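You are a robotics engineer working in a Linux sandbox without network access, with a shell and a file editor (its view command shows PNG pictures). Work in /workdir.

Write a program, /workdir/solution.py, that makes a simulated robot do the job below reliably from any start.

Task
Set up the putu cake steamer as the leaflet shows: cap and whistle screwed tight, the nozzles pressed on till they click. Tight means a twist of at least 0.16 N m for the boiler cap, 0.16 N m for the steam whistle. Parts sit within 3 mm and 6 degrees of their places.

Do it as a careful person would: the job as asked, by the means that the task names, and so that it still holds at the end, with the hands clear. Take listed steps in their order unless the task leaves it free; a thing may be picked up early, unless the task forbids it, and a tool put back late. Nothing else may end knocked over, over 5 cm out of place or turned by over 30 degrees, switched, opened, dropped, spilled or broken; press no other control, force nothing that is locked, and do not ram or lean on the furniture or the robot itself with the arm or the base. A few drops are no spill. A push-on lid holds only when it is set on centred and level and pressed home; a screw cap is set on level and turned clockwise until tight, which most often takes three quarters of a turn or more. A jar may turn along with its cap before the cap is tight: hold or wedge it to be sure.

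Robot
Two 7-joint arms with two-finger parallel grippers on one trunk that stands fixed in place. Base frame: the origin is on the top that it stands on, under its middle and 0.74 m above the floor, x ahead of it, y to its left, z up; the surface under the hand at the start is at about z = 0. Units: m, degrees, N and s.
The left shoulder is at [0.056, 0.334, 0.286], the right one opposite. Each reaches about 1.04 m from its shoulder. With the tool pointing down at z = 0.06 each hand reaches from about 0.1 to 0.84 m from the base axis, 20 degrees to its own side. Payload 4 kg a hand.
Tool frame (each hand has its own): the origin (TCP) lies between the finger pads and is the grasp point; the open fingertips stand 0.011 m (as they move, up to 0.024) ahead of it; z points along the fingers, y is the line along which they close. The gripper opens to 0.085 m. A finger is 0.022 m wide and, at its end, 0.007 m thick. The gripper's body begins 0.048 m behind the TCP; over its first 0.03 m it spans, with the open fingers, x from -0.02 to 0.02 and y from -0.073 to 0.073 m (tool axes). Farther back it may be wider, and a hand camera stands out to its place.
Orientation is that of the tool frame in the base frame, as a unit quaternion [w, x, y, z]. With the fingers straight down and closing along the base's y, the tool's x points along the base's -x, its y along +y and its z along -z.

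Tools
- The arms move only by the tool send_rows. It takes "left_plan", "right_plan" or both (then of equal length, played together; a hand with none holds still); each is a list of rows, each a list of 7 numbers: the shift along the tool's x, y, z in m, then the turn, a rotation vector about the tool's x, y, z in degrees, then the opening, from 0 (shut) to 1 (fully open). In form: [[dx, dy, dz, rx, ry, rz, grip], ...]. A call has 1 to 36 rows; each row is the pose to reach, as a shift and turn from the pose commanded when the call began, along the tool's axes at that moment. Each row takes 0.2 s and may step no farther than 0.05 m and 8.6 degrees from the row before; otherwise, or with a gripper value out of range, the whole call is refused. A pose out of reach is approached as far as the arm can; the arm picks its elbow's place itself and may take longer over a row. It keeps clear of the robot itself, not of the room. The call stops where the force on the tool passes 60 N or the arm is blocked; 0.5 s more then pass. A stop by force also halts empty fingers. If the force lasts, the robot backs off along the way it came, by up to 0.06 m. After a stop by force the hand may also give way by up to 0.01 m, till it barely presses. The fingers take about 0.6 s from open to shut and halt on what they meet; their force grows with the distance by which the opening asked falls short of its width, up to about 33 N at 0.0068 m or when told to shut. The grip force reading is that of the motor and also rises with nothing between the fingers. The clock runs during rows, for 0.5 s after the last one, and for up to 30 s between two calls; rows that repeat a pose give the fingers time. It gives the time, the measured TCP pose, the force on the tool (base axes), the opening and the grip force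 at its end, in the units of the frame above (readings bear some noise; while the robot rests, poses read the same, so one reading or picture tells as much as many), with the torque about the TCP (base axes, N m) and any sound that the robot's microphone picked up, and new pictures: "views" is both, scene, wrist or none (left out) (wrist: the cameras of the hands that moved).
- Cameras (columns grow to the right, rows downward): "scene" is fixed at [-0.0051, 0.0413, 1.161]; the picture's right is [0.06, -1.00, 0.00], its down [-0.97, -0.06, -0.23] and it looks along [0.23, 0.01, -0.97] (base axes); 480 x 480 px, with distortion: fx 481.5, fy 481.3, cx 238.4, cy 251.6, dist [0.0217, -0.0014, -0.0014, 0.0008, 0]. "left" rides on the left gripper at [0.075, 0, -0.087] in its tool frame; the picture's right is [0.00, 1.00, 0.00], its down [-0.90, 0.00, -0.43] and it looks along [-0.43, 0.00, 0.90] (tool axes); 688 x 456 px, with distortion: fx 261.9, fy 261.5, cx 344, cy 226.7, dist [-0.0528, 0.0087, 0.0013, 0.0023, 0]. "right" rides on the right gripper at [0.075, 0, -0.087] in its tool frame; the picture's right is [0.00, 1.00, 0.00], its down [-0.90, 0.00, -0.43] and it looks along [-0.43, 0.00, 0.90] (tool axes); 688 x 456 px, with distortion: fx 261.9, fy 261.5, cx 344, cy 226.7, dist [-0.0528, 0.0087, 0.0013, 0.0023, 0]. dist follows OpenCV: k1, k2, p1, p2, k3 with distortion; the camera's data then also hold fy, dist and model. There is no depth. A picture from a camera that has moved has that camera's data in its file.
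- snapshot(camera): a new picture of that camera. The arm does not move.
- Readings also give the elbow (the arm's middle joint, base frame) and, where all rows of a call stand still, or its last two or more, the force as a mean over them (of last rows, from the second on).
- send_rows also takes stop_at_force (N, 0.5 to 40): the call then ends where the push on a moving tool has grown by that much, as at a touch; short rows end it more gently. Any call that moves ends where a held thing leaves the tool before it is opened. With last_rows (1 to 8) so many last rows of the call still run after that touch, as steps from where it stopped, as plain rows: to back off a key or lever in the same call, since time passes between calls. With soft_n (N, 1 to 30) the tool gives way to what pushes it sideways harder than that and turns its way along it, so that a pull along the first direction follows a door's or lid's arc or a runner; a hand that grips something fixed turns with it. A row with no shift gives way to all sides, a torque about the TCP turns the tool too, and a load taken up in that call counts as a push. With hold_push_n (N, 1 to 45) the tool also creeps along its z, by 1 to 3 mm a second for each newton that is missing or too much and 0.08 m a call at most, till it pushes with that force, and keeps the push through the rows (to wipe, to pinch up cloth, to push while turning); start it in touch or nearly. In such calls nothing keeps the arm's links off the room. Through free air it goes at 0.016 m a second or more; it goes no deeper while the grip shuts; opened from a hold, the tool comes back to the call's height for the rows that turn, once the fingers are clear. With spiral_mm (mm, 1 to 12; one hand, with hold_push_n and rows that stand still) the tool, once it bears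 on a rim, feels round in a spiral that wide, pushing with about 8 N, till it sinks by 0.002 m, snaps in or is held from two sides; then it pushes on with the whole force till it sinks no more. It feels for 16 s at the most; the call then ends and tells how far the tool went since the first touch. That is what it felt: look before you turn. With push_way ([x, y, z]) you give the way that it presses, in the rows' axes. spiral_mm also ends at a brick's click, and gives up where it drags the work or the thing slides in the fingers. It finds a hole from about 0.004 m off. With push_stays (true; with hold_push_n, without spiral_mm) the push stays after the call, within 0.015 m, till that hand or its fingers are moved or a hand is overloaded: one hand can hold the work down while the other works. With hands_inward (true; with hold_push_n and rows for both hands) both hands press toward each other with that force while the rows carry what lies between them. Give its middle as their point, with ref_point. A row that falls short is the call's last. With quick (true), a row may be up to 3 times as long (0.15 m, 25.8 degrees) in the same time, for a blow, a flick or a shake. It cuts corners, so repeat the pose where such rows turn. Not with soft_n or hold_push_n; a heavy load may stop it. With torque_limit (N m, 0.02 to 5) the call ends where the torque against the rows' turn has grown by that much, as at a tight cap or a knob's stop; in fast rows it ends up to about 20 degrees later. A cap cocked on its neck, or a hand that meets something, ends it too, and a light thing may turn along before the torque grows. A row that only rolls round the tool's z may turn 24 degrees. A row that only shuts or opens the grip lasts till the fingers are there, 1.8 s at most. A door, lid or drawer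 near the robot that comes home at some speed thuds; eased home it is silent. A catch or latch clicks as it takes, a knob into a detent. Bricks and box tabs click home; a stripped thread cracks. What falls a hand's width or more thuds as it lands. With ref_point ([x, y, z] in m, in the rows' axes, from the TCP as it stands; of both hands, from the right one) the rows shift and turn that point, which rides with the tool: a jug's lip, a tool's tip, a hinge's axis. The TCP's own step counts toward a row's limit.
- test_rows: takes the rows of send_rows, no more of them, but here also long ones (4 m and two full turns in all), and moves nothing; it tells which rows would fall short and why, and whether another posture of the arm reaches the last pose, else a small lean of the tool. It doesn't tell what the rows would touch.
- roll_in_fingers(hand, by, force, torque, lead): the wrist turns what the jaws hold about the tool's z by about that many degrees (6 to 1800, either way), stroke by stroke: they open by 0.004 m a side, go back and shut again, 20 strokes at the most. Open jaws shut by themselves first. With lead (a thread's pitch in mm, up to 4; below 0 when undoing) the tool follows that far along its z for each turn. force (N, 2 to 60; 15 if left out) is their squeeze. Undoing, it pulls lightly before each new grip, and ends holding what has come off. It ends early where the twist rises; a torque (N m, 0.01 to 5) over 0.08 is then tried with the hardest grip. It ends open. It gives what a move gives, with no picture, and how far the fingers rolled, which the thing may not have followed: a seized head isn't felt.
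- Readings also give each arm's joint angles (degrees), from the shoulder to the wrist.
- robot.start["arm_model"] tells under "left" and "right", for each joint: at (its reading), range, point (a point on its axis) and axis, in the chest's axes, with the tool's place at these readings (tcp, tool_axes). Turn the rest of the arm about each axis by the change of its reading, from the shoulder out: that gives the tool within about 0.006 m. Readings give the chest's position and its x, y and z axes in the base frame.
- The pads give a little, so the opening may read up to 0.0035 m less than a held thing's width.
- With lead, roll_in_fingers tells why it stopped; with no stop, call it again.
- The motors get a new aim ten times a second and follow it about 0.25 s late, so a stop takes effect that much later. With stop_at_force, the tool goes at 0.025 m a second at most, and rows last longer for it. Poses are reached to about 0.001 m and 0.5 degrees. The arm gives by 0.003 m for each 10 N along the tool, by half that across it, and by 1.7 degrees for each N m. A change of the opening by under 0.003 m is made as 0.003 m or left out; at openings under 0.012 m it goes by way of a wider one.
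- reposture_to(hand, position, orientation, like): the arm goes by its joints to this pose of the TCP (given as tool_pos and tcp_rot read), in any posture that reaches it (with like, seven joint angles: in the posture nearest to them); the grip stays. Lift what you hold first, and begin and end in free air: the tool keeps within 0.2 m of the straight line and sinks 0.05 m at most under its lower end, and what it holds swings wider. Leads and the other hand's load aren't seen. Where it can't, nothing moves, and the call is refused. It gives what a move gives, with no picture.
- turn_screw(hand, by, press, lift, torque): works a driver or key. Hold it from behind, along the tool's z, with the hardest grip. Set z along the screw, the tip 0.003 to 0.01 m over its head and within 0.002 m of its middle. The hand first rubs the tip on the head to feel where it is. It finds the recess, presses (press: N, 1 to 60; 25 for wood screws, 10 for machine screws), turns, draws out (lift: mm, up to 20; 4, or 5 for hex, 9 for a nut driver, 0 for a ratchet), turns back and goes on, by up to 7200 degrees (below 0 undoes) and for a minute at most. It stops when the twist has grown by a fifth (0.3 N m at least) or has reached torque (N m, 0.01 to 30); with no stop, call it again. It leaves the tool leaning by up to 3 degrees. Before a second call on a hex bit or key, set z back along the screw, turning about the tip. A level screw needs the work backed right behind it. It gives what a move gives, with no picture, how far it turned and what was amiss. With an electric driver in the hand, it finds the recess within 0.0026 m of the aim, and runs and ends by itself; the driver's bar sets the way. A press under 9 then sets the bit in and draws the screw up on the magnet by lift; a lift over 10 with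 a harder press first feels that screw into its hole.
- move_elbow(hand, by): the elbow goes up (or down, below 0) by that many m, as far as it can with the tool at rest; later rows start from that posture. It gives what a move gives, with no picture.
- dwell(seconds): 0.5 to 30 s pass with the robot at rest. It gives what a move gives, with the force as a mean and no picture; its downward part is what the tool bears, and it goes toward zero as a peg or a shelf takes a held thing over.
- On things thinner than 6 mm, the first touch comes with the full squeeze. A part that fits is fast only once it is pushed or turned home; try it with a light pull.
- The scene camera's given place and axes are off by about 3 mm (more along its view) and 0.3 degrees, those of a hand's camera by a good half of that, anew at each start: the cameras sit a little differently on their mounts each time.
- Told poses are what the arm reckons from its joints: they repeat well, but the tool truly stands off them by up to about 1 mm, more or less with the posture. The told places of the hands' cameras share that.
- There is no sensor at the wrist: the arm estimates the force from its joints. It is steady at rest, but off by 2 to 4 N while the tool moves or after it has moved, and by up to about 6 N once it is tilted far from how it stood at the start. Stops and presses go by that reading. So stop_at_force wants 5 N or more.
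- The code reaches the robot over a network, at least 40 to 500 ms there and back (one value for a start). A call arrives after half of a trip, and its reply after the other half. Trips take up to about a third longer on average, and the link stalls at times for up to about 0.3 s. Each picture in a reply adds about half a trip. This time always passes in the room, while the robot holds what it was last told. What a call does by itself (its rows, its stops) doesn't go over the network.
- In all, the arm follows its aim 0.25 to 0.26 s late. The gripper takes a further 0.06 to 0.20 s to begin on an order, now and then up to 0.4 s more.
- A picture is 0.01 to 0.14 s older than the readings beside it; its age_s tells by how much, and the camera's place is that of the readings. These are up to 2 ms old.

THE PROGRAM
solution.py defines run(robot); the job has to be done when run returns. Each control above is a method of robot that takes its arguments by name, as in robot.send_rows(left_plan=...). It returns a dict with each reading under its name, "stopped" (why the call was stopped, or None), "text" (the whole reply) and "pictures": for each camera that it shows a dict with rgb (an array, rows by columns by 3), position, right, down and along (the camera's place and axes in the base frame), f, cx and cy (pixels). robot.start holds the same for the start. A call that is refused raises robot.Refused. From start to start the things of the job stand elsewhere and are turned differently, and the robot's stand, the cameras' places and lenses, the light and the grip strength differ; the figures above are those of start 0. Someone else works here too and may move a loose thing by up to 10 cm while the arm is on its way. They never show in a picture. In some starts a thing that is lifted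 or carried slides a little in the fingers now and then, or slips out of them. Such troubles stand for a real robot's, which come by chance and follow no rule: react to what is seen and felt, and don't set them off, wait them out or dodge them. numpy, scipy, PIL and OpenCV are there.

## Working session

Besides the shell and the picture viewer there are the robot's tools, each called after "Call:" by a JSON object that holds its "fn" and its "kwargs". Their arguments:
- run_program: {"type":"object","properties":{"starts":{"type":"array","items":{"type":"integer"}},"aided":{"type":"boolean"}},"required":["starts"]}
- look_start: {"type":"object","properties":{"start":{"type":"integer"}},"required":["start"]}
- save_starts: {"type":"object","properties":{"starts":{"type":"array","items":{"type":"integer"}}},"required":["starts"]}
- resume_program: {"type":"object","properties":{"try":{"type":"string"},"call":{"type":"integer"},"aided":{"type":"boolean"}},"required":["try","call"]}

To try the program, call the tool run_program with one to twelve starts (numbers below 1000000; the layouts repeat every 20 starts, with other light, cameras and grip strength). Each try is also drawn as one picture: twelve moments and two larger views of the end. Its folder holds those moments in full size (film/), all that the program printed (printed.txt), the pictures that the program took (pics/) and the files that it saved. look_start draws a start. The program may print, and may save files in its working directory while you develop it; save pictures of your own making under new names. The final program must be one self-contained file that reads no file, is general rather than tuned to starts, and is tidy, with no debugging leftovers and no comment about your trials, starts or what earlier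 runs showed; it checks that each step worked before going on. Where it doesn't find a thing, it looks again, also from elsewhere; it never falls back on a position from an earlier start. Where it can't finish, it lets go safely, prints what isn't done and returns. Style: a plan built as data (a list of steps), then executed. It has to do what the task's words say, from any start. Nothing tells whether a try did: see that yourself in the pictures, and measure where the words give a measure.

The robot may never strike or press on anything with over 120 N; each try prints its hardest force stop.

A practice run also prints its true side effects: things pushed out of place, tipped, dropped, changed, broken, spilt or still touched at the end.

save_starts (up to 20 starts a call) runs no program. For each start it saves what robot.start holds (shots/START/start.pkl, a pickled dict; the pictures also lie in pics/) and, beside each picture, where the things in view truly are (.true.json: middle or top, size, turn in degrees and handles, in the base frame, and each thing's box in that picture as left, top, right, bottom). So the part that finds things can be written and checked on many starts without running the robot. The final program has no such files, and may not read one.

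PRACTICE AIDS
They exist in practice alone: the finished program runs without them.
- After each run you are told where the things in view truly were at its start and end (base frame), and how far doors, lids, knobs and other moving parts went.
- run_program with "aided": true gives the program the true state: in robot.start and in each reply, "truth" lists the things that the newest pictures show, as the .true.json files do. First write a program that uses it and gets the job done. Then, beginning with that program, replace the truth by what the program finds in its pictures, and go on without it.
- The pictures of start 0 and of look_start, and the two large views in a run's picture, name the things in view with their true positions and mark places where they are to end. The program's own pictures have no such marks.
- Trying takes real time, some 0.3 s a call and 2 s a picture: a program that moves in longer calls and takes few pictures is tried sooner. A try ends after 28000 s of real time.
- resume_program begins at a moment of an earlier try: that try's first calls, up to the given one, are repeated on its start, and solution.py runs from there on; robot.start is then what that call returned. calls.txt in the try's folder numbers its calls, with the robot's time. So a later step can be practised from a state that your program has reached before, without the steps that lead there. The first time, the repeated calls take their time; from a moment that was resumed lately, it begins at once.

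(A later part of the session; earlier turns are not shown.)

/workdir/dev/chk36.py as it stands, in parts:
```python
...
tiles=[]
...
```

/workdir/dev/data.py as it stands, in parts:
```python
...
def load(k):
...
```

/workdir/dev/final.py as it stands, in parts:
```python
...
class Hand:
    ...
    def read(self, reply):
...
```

```bash
cd /workdir; sed -n 1830,2139p solution.py
```

```text
    def find(self, kind, eyes):
        """Looks from place to place for a part that isn't known: at rest, or else leaning on something."""
        views, refuted = [], []
        for _, view in self.views_from(eyes):
            views.append(view)
            guesses = guess_parts([view], self.room, kind, kind.rests, FLOORS) + self.seats(kind)
            if self.confirm(view, guesses, refuted):
                return True
        return any(self.confirm(view, guess_parts([view], self.room, kind, kind.any_tilt, ANY_FLOOR), refuted)
                   for view in views)

    def seats(self, kind):
        """A part of this kind as it would sit on each socket that is ready to take one."""
        ready = [next((step for step in PLAN if step.socket == socket and not self.is_on(step)), None)
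                 for socket in SOCKETS]
        return [replace(self.expected(step, step.seat), kind=kind) for step in ready
                if step and step.kind.solid is kind.solid]

    def confirm(self, view, guesses, refuted):
        """Takes a closer look at the best guesses of one view; one that is borne out joins the loose parts."""
        guesses = [guess for guess in guesses if not any(map(guess.overlaps, refuted))]
        for guess in real_parts([view], self.room, guesses, FAINT_LIKENESS)[:2]:
            kind, views = guess.kind, [view, *islice(self.views_of(guess.middle), 2)]
            floors = [floor for floor in ANY_FLOOR if abs(floor - guess.lowest) < 0.03]
            others = guess_parts(views[-1:], self.room, kind, kind.any_tilt, floors, guess.middle)
            if found := real_parts(views, self.room, [guess, *filter(guess.overlaps, others + self.seats(kind))]):
                self.room.loose.append(found[0])
                return True
            refuted.append(guess)
        return False

    # ------------------------------------------------------------ taking

    def approach(self, choose, observe, what):
        """Brings a hand to the start of the best way, looking and choosing anew until the choice stands."""
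        looked = None
        for _ in range(6):
            way = choose()
            if way is None:
                raise StepFailed(f"no hand can {what}")
            stands = looked and looked.hand is way.hand and np.linalg.norm(way.position - looked.position) < 0.02
            if way.gap is not None:
                way.hand.set_gap(way.gap)
            way.hand.other.rest()
            if not stands or np.abs(way.posture - way.hand.posture).max() > 4 * SAME_POSTURE:
                way.hand.travel(way.posture)
            if stands:
                return way
            observe(way)
            looked = way
        raise StepFailed(f"things kept moving while trying to {what}")

    def take(self, step):
        """Takes a part for the step. One that is caught on a tray's rim comes last, with the tray held."""
        things = self.seek(step.kind)
        for thing in things:
            if step.fastening != "click" and self.sits(thing, step, step.seat):
                self.room.loose.remove(thing)
                return self.room.stacks[step.socket].append((step.kind, step.seat))
        if all(map(self.room.catching_tray, things)):
            if pin := way_to_pin(self.hands, things[0], step, self.room.catching_tray(things[0])):
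                with self.tray_held(pin):
                    return self.take_with([pin.hand.other], step)
        return self.take_with(self.hands, step)

    @contextmanager
    def tray_held(self, pin):
        """One hand holds a tray down meanwhile."""
        hand = pin.hand
        hand.other.rest()
        hand.set_gap(0)
        hand.travel(pin.posture)
        try:
            hand.move(pin.position - UP * 0.004, pin.frame, 0.005, stop_at_force=8)
            hand.post = hand.bulk() + [0, 0, 0, 0.008]
            yield
        finally:
            hand.post = None
            hand.line_up(pin.position + UP * LIFT, pin.frame)

    def way_to_get(self, hands, step):
        """The best way to take a part for the step or, if the fingers have no room, to make room."""
        things, socket = self.seek(step.kind), self.expected(step, 0).origin
        things = ([thing for thing in things if self.room.floor(thing.middle) == BOILER_TOP]
                  or [thing for thing in things if not self.room.catching_tray(thing)] or things[:1])
        things.sort(key=lambda thing: (thing is not self.target, np.linalg.norm(thing.middle - socket)))
        for thing in things:
            if thing.kind.solid is TUBE and not thing.stands:
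                choose_foot(hands, thing, step)
        take = way_to_take(hands, things, step, self.failed_grips)
        if take and take.cost < AWKWARD:
            return take
        return cheapest([take] + [way(hands, thing, step) for way in (way_to_draw, way_to_clear) for thing in things])

    def take_with(self, hands, step):
        """Grips and lifts a part; if the fingers have no room round it, draws it along or lifts its neighbour."""
        def observe(way):
            self.target = way.thing
            self.review(way.hand.look(), way.thing)

        self.target = None
        way = self.approach(lambda: self.way_to_get(hands, step), observe, f"take the {step.kind.name}")
        if way.shift is None:
            self.reach_down(way)
            self.grip_and_lift(way)
        else:
            self.draw(way)

    def draw(self, way):
        """Lays the shut fingers lightly on a part and draws it along."""
        hand = way.hand
        hand.line_up(way.position + UP * 0.02, way.frame)
        if not hand.move(way.position - UP * 0.025, step=0.003, stop_at_force=5):
            hand.push(-UP, DRAW_FORCE, along=way.shift)
            way.thing.origin = way.thing.origin + way.shift
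        hand.rise(LIFT)

    def reach_down(self, way):
        """Lowers the open fingers round a part, by feel."""
        hand = way.hand
        hand.line_up(way.position + UP * LIFT, way.frame)
        for _ in range(2):
            hand.move(way.position, way.frame, 0.005, stop_at_force=8)
            if np.linalg.norm(hand.position - way.position) < 0.0035:
                return
        self.failed_grips.append((way.position, way.frame))
        hand.move(way.position + UP * LIFT)
        if way.thing in self.room.loose:
            self.lose(way.thing)
        raise StepFailed(f"something is in the way of the {way.thing.kind.name}")

    def grip_and_lift(self, way):
        hand, thing = way.hand, way.thing
        hand.set_gap(0)
        if not -0.004 < hand.gap - grip_width(thing) < 0.0018:
            self.failed_grips.append((way.position, way.frame))
            self.lose(thing)
            hand.set_gap(max(hand.gap + GRIP_PLAY / 2, way.gap))
            hand.rise(LIFT)
            raise StepFailed(f"the fingers missed the {thing.kind.name}")
        self.room.loose.remove(thing)
        hand.held, hand.unsure = held_pose(thing, hand.position, hand.frame), False
        hand.grip_view = hand.look()
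        if hand.other.post is not None:
            self.ease_out(hand)
        hand.move(way.position + UP * LIFT, step=0.01)

    def ease_out(self, hand):
        """Pulls gently and steadily on a part that is caught on the held tray, until it comes free."""
        free = hand.position[2] + 0.025
        hand.other.push(-UP, PIN_FORCE, push_stays=True)
        for _ in range(PULL_SECONDS // 20):
            hand.push(UP, PULL_FORCE)
            if hand.position[2] > free:
                return
            hand.call("dwell", seconds=20)
        hand.let_go()
        raise Hopeless("a part is stuck fast on its tray")

    # ------------------------------------------------------------ fitting

    def put(self, hand, step):
        """Puts the held part on its socket or, if this grip doesn't allow that, down for a new grip."""
        way = self.approach(lambda: way_to_put(hand, step), lambda _: self.aim(hand, step), f"put the {step}")
        if way.to_shelf:
            return self.put_down(way)
        position = way.position + self.socket_offset
        clear = position + UP * (hand.position[2] - position[2])
        hand.line_up(clear, way.frame)
        hand.line_up(position + UP * (self.room.top(step.socket) - step.seat + 0.006), way.frame)
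        if not (self.press_on(hand, step) if step.fastening == "click" else self.set_on(hand, step, position)):
            hand.unsure = True
            hand.move(clear)
            raise StepFailed(f"the {step} did not go home")
        hand.let_go()
        hand.rise(LIFT)
        self.room.stacks[step.socket].append((step.kind, step.seat))
        self.check(hand, step, step.seat)

    def put_aside(self, hand):
        """Gets the held part out of the way."""
        if not (way := way_aside(hand)):
            raise StepFailed(f"there is no room for the {hand.held.kind.name}")
        hand.other.rest()
        hand.travel(way.posture)
        self.put_down(way)

    def put_down(self, way):
        """Sets the held part down, by feel."""
        hand = way.hand
        hand.line_up(np.r_[way.position[:2], hand.position[2]], way.frame)
        hand.line_up(way.position + UP * 0.045, way.frame)
        hand.move(way.position - UP * 0.012, step=0.002, stop_at_force=6)
        self.room.loose.append(hand.held.carried(way.position, way.frame))
        hand.let_go()
        hand.rise(LIFT)

    def set_on(self, hand, step, position):
        """Lowers the part over its socket; where it lands on the rim, it feels for the way in."""
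        slack = min(0.004, (self.room.top(step.socket) - step.seat) / 2)
        hand.move(position - UP * 0.003, step=0.002, stop_at_force=6)
        if hand.position[2] > position[2] + slack:
            hand.push(-UP, 8, spiral_mm=4)
        return abs(hand.position[2] - position[2]) < slack + 0.001

    def press_on(self, hand, step):
        """Presses the part over its socket, feeling for the way in; tells whether it clicked."""
        hand.heard = ""
        hand.push(-UP, CLICK_FORCE, spiral_mm=4)
        if "snap" in hand.heard or "click" in hand.heard:
            self.engaged.add(step)
        return step in self.engaged

    def tighten(self, step):
        """Takes the part upright and turns it, stroke by stroke, until it bears the twist."""
        def choose():
            return way_to_turn(self.hands, self.target, step.socket)

        def observe(way):
            seen = self.check(way.hand, step, step.seat)
            self.target = Thing(step.kind, np.r_[seen.origin[:2], step.seat], UP)

        self.target = self.expected(step, step.seat)
        way = self.approach(choose, observe, f"turn the {step}")
        hand, lowest = way.hand, way.position[2] + step.home - step.seat
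        self.reach_down(way)
        self.engaged.add(step)
        for twist in TWISTS:
            reply = hand.call("roll_in_fingers", hand=hand.name, by=STROKE, force=30, torque=twist, lead=PITCH_MM)
            hand.opening = min(hand.gap / FULL_GAP, 1.0)
            if reply["stopped"]:
                break
            hand.move(np.r_[way.position[:2], max(hand.position[2], lowest)], way.frame)
        hand.rise(LIFT)
        if "twist" not in (reply["stopped"] or ""):
            raise StepFailed(f"the {step} did not get tight")
        self.room.stacks[step.socket][-1] = (step.kind, step.home)
        self.check(hand, step, step.home)
        self.tight.add(step)

    # ------------------------------------------------------------ following the plan

    def carry_out(self, step):
        """Does what the step still needs until it is done, and mends what goes wrong on the way."""
        for hand in self.hands:
            hand.barred.clear()
        setbacks = 0
        for _ in range(MOST_ACTIONS):
            try:
                if setbacks >= 3 and not self.holder:
                    setbacks = 0
                    self.look_again(step.kind)
                elif self.is_on(step):
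                    self.tighten(step)
                elif self.holder and self.holder.held.kind is not step.kind:
                    self.put_aside(self.holder)
                elif self.holder:
                    self.put(self.holder, step)
                else:
                    self.take(step)
            except Dropped as drop:
                print(f"{drop}; looking for it")
                self.shaken = True
                self.lose(drop.thing)
                drop.hand.withdraw(grip_width(drop.thing) + GRIP_PLAY)
            except Hopeless:
                raise
            except StepFailed as trouble:
                print(f"{trouble}; trying again")
                setbacks += 1
            if self.is_done(step):
                return
        raise Hopeless(f"the {step} keeps failing")

    def steps_left(self):
        return [step for step in PLAN if not self.is_done(step)]

    def follow_plan(self):
        """Carries out the steps in their order; one whose part has been knocked off comes again."""
        for _ in range(2 * len(PLAN)):
            if self.steps_left():
                self.carry_out(self.steps_left()[0])
                if self.shaken or not self.steps_left():
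                    self.look_over()

    def stand_clear(self):
        """Puts down what is still held and folds both arms away."""
        if hand := self.holder:
            with suppress(StepFailed):
                self.put_aside(hand)
        if hand := self.holder:
            with suppress(StepFailed):
                hand.rise(-hand.position[2], step=0.005, stop_at_force=6)
                hand.let_go()
                hand.rise(LIFT)
        for hand in self.hands:
            with suppress(StepFailed):
                hand.rest()


def run(robot):
    job = Job(robot)
    try:
        job.survey()
        job.follow_plan()
    except StepFailed as trouble:
        print(f"Giving up: {trouble}.")
    job.stand_clear()
    left = job.steps_left()
    print("Not done: " + "; ".join(map(str, left)) if left else "The steamer is set up.")
```

```bash
cd /workdir; cat >> dev/chk36.py <<'EOF'
    def proj(c,p):
        l=(np.array(p)-c['position'])@np.array([c['right'],c['down'],c['along']]).T
        x,y=l[0]/l[2],l[1]/l[2]; r2=x*x+y*y; g=1+r2*(c['dist'][0]+r2*c['dist'][1])
        return np.array([c['cx']+c['f']*x*g,c['cy']+c['fy']*y*g]),l[2]
    # the last pictures in which the whole row of tubes is seen, and the scene at the end
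    row=[]
    mid=np.r_[P[2:].mean(0),0.16]
    for j in js[::-1]:
        c=json.load(open(j)); uv,d=proj(c,mid)
        if d>0.1 and 100<uv[0]<590 and 60<uv[1]<330:
            im=cv2.imread(j[:-4]+'png'); h=int(0.135*c['f']/d)
            im=cv2.copyMakeBorder(im,300,300,300,300,cv2.BORDER_CONSTANT)
            u,v=(uv+300).astype(int)
            t=cv2.resize(im[v-h:v+h,u-h:u+h],(300,300),interpolation=cv2.INTER_CUBIC)
            cv2.putText(t,f"{s} {j.split('/')[-1][:-5]}",(4,16),0,.55,(0,255,255),2)
            row.append(t)
        if len(row)==3: break
    tiles.append(np.hstack(row))
for k in range(2):
    t=tiles[6*k:6*k+6]
    cv2.imwrite(f'/tmp/end36_{k}.png',np.vstack([np.hstack(t[i:i+2]) for i in (0,2,4)]))
EOF
python dev/chk36.py >/dev/null; ls -la /tmp/end36_*
```

```text
-rw-r--r-- 1 agent agent 2292546 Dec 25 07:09 /tmp/end36_0.png
-rw-r--r-- 1 agent agent 2186473 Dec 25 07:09 /tmp/end36_1.png
```

View /tmp/end36_0.png

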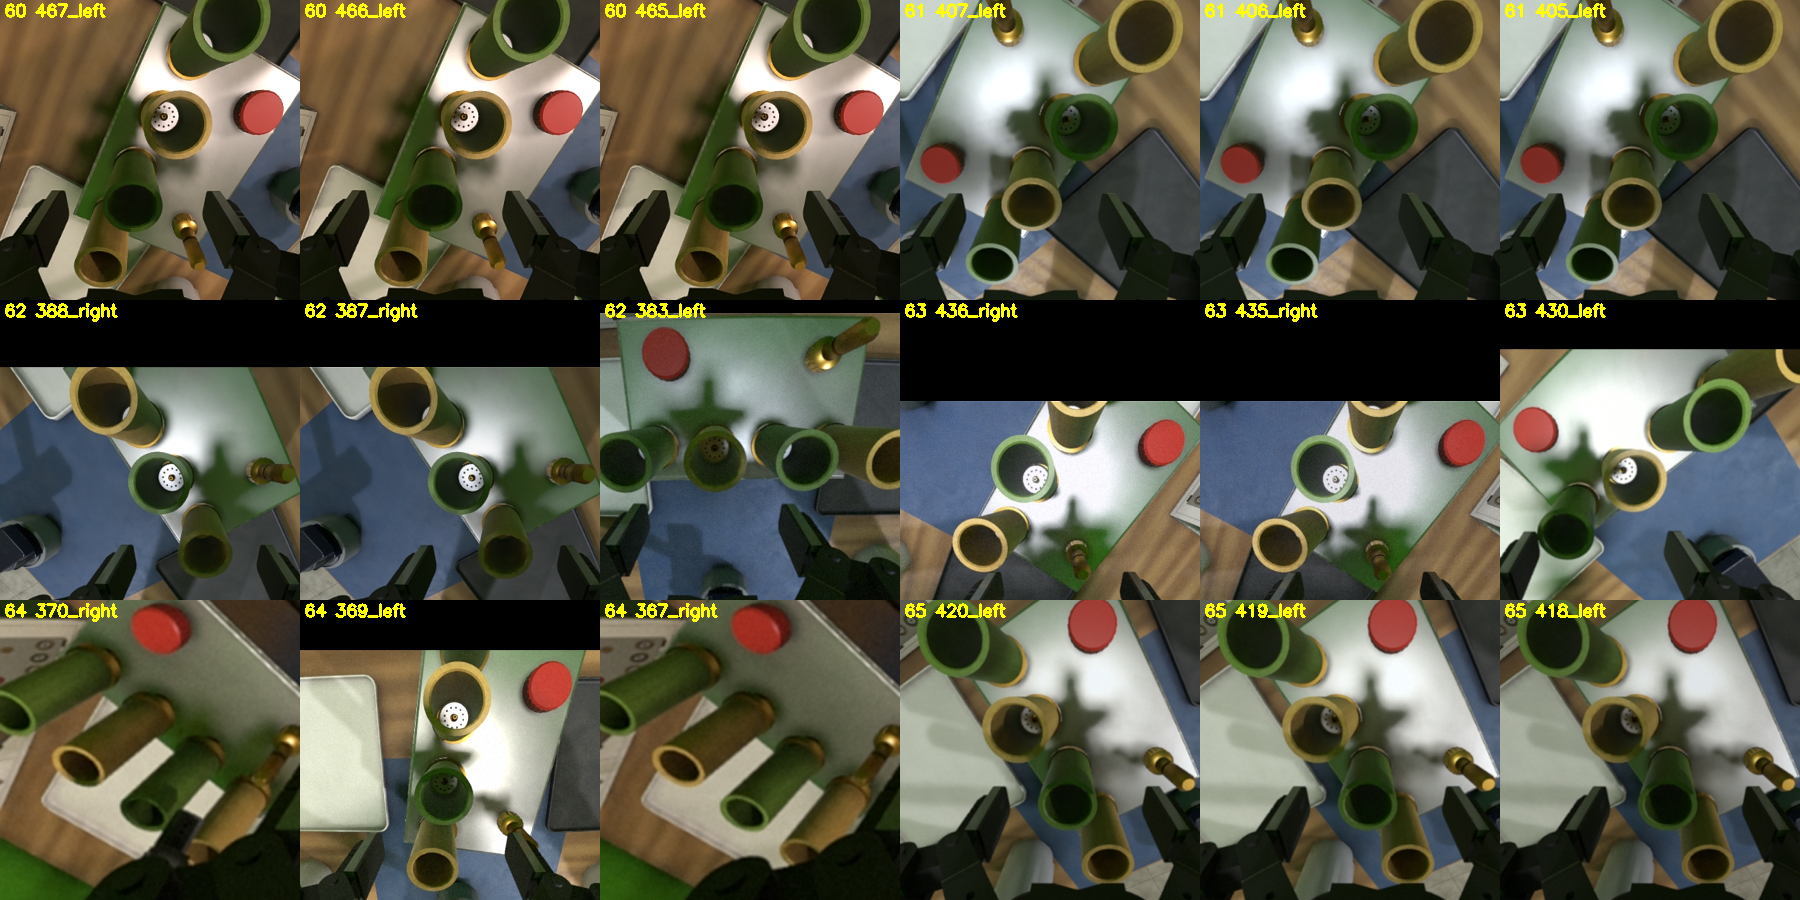

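View /tmp/end36_1.png

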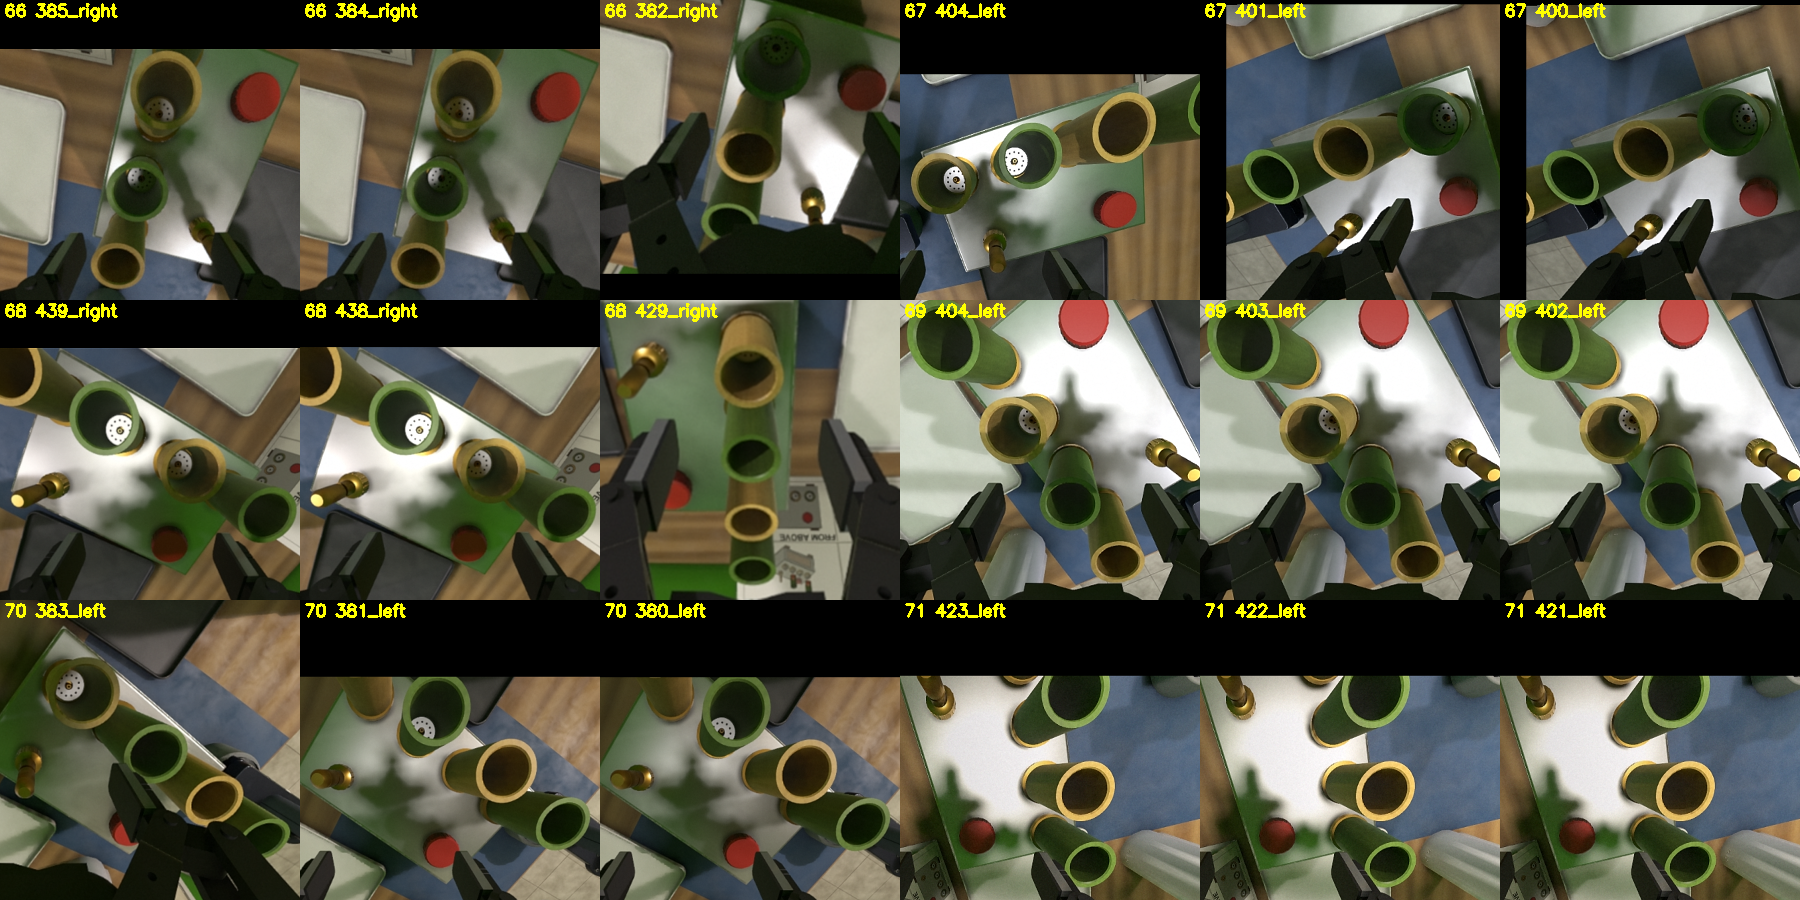

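```bash
cd /workdir; cat > dev/chk36b.py <<'EOF'
src=open('/workdir/dev/chk36.py').read().split("    # the last pictures")[0]
src+='''
    row=[]
    for k in range(4):
        p=np.r_[P[2+k],0.148]; c_=[]
        for j in js[-26:]:
            c=json.load(open(j)); uv,d=proj(c,p); e=np.array(c['position'])-p
            if d>0.08 and 25<uv[0]<663 and 25<uv[1]<300: c_.append((np.hypot(*e[:2])/e[2],j,uv,d,c['f']))
        c_.sort(key=lambda t:t[0])
        for _,j,uv,d,f_ in c_[:1]:
            im=cv2.copyMakeBorder(cv2.imread(j[:-4]+'png'),300,300,300,300,cv2.BORDER_CONSTANT); h=int(0.04*f_/d)
            u,v=(uv+300).astype(int)
            t=cv2.resize(im[v-h:v+h,u-h:u+h],(190,190),interpolation=cv2.INTER_CUBIC)
            t=(255*(t/255.)**0.7).astype(np.uint8)
            cv2.putText(t,f"{s}/{k+1} {j.split('/')[-1][:3]}",(4,16),0,.55,(0,255,255),2); row.append(t)
    tiles.append(np.hstack(row))
cv2.imwrite('/tmp/discs36.png',np.vstack([np.hstack(tiles[i:i+2]) for i in range(0,12,2)]))
'''
exec(src)
EOF
python dev/chk36b.py > /dev/null; for s in 60 61 62 63 64 65 66 67 68 69 70 71; do echo -n "$s: "; grep -c roll_in_fingers runs/036_start$s/calls.txt; done; grep -h roll_in runs/036_start60/calls.txt | head
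```

```text
60: 21
61: 20
62: 19
63: 18
64: 19
65: 19
66: 20
67: 18
68: 18
69: 23
70: 20
71: 19
36 101.3 s roll_in_fingers
38 113.5 s roll_in_fingers
40 125.8 s roll_in_fingers
42 138.2 s roll_in_fingers
44 150.4 s roll_in_fingers
46 162.6 s roll_in_fingers
48 175.1 s roll_in_fingers
50 187.3 s roll_in_fingers
52 199.8 s roll_in_fingers
54 216.5 s roll_in_fingers
```

View /tmp/discs36.png

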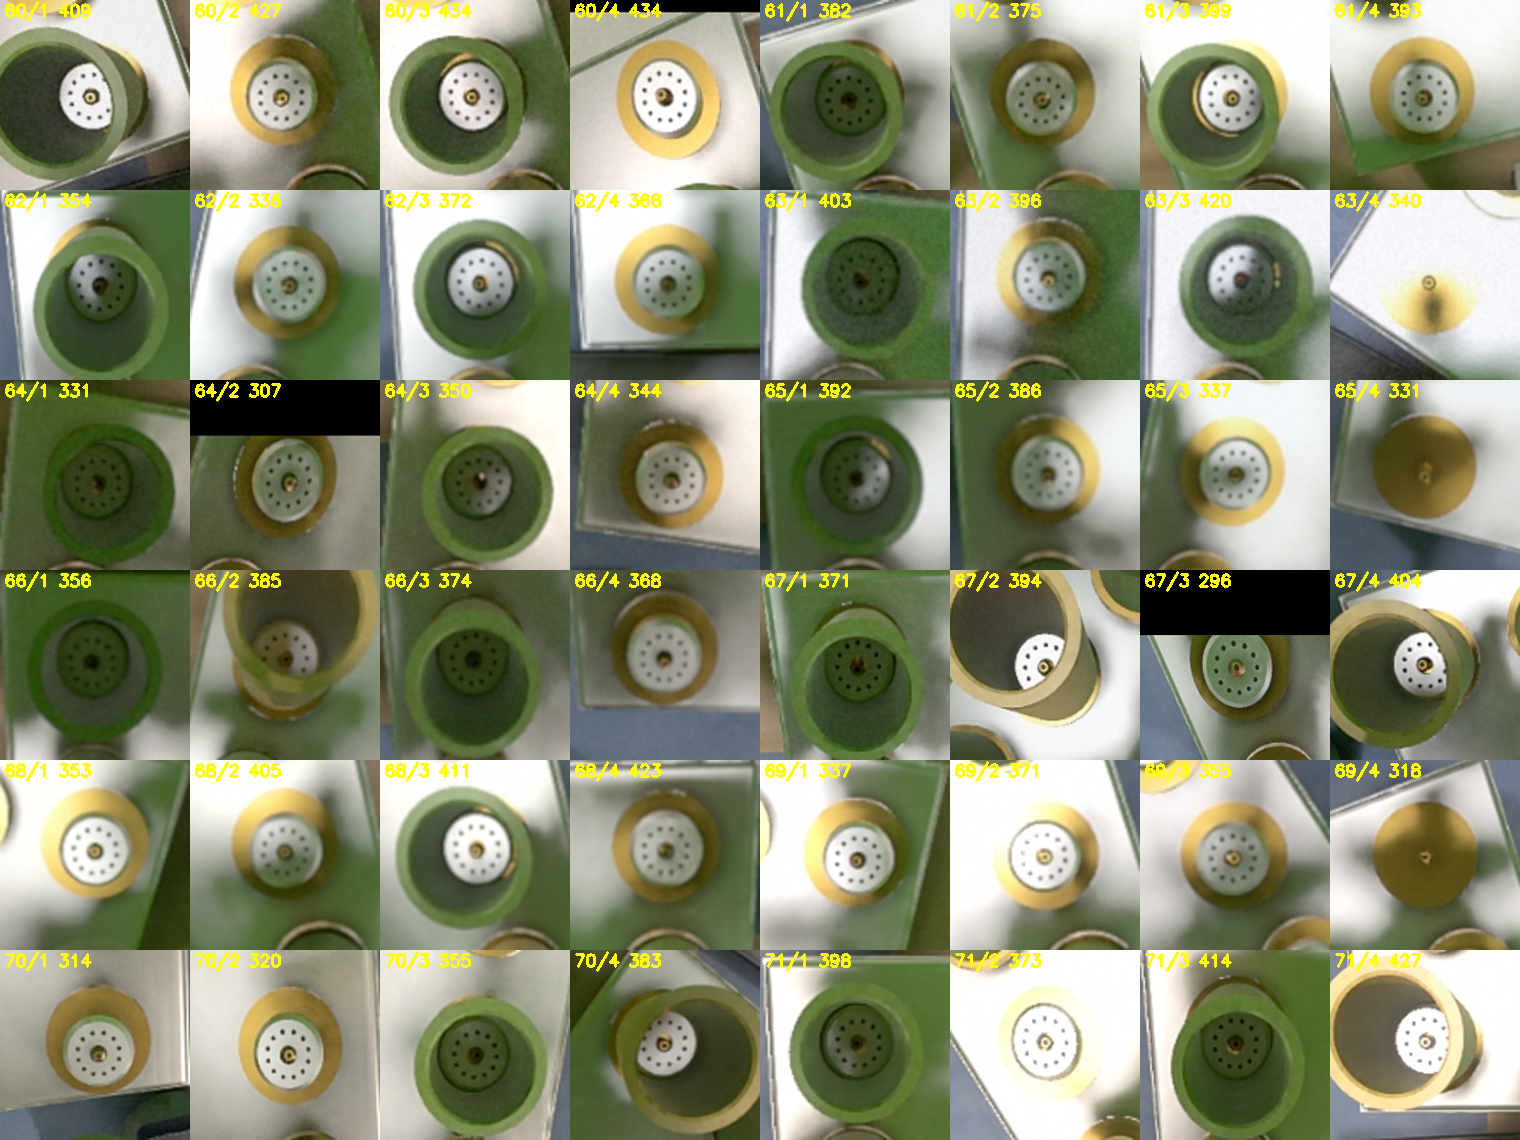

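```bash
cd /workdir; cat > dev/chk36c.py <<'EOF'
src=open('/workdir/dev/chk36.py').read().split("    # the last pictures")[0]
src+='''
    if s not in (63,65,69): continue
    p=np.r_[P[5],0.148]; row=[]
    for j in js[-26:]:
        c=json.load(open(j)); uv,d=proj(c,p); e=np.array(c['position'])-p
        if d>0.06 and 15<uv[0]<673 and 15<uv[1]<330 and np.hypot(*e[:2])/e[2]<0.7:
            im=cv2.copyMakeBorder(cv2.imread(j[:-4]+'png'),300,300,300,300,cv2.BORDER_CONSTANT); h=int(0.04*c['f']/d)
            u,v=(uv+300).astype(int)
            t=cv2.resize(im[v-h:v+h,u-h:u+h],(140,140),interpolation=cv2.INTER_CUBIC)
            cv2.putText(t,f"{s}/4 {j.split('/')[-1][:3]}",(4,16),0,.5,(0,0,255),2); row.append(t)
    row=(row+[np.zeros((140,140,3),np.uint8)]*12)[:12]
    tiles.append(np.hstack(row))
cv2.imwrite('/tmp/discs36c.png',np.vstack(tiles))
'''
exec(src)
EOF
python dev/chk36c.py > /dev/null; cmp solution.py runs/036_start71/solution.py && cmp solution.py dev/final.py && echo same; grep -n "#" solution.py | grep -v -- "----"
```

```text
same
288:# Straight edges of one half of the open gripper, in mm in the tool frame.
407:    hues: tuple         # bounds of its hue (0 is yellow, 90 red); none for bare steel
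408:    rests: tuple        # tilts of its axis in which it is looked for; it is laid out in the first
409:    perches: tuple      # tilts in which it can be put down for a new grip
410:    grip: tuple         # height on its axis, and how far the fingertips reach beyond that
440:# What stands on the boiler's top, and where in the boiler's own axes.
531:# Balls that cover the upright arm: (joints before it, height over the shoulder, sideways, radius).
663:        self.boiler = None              # its origin and frame, once it is found
664:        self.trays = []                 # origin and frame of each
665:        self.loose = []                 # parts that lie about
666:        self.stacks = {socket: [] for socket in SOCKETS}    # the fitted parts: (kind, height)
667:        # Until they are seen, the walls and the leaflet are taken to stand right beside the work.
753:FLOORS = (0.002, BOILER_TOP)        # the table or a tray, and the boiler's top
1036:# Room wanted on a way through free air: around the arm, around the tool and under the tool;
1037:# and by how much it may fall short of the room at the way's ends.
1066:        self.held = None                # the part in its fingers, in the tool frame
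1067:        self.grip_view = None           # the view of that part when the fingers had just shut on it
1068:        self.unsure = False             # whether it may since have slid in the fingers
1069:        self.post = None                # the balls that cover it while it has to stay at the work
1070:        self.barred = []                # postures to which it found no way
1071:        self.trail = []                 # postures that it has lately passed through
1339:# Where the cameras go to look over the table, and to look further for what is still missing.
1345:SHELF = (0.0, 0.03, BOILER_TOP)     # free spot on the boiler where a part is put down for a new grip
1346:# The twist that ends the screwing, stroke by stroke. A weak grip slips before it reaches the first figure,
1347:# so later strokes ask for less, though still for more than "tight" needs.
1372:    gap: float = None                   # the opening on the way, if the fingers are empty
1373:    shift: np.ndarray = None            # how far the thing is to be drawn, if it isn't to be gripped
1403:    upward = thing.axis if thing.kind in (CAP, DISC) and not thing.stands else UP     # where the pads may stand out
1493:    if tray := hand.room.catching_tray(thing):      # gripped across the rim, it can't tip over it in a pull
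1641:        self.engaged = set()            # the steps whose part has clicked or been turned, and can't come off
1643:        self.lost = []                  # parts that are no longer where they were
1644:        self.faint = set()              # parts that seemed gone, but were found again in the same place
1646:        self.shaken = False             # whether something fell since the steamer was last looked over
```

View /tmp/discs36c.png

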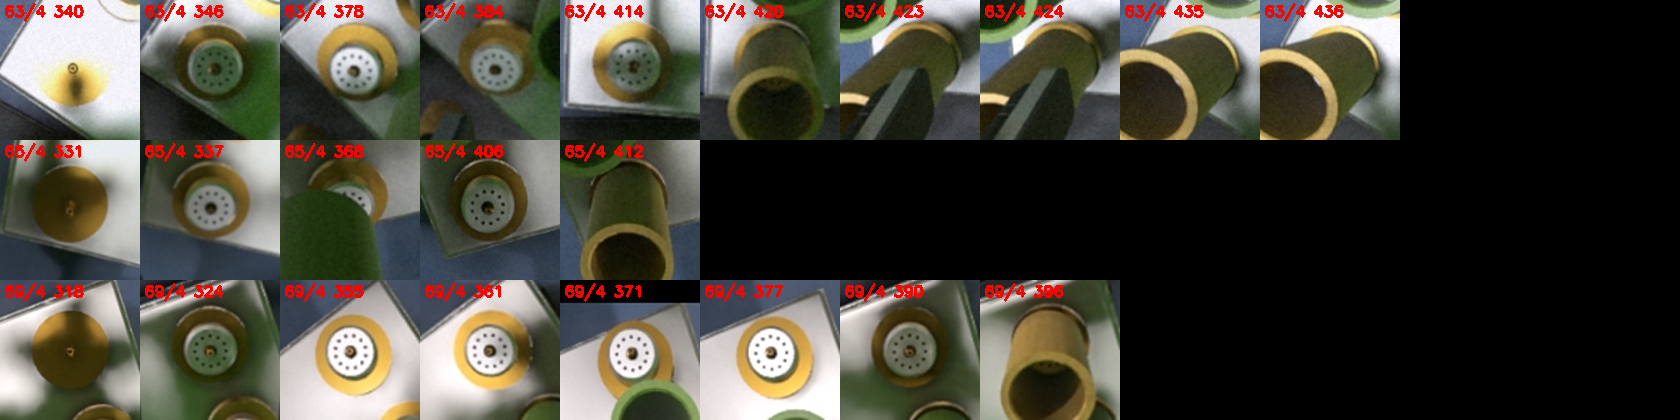

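```bash
cd /workdir; sed -n 1346,1352p solution.py; python - <<'EOF'
for s in range(60,72):
    n=[int(l.split()[0]) for l in open(f'/workdir/runs/036_start{s}/calls.txt') if 'roll_in_fingers' in l]
    runs=[1]
    for a,b in zip(n,n[1:]):
        if b-a<=3: runs[-1]+=1
        else: runs.append(1)
    print(s,runs)
EOF
```

```text
# The twist that ends the screwing, stroke by stroke. A weak grip slips before it reaches the first figure,
# so later strokes ask for less, though still for more than "tight" needs.
TWISTS = [0.35] * 13 + [0.28] * 5 + [0.22] * 6
STROKE, PITCH_MM = 120, 1.7
CLICK_FORCE, PIN_FORCE, PULL_FORCE, DRAW_FORCE = 35, 40, 17, 5
LIFT, DRAWS, PULL_SECONDS = 0.095, (0.04, 0.013), 900
MOST_ACTIONS = 24
60 [10, 11]
61 [10, 10]
62 [9, 10]
63 [9, 9]
64 [9, 10]
65 [9, 10]
66 [10, 10]
67 [9, 9]
68 [9, 9]
69 [9, 14]
70 [9, 11]
71 [10, 9]
```

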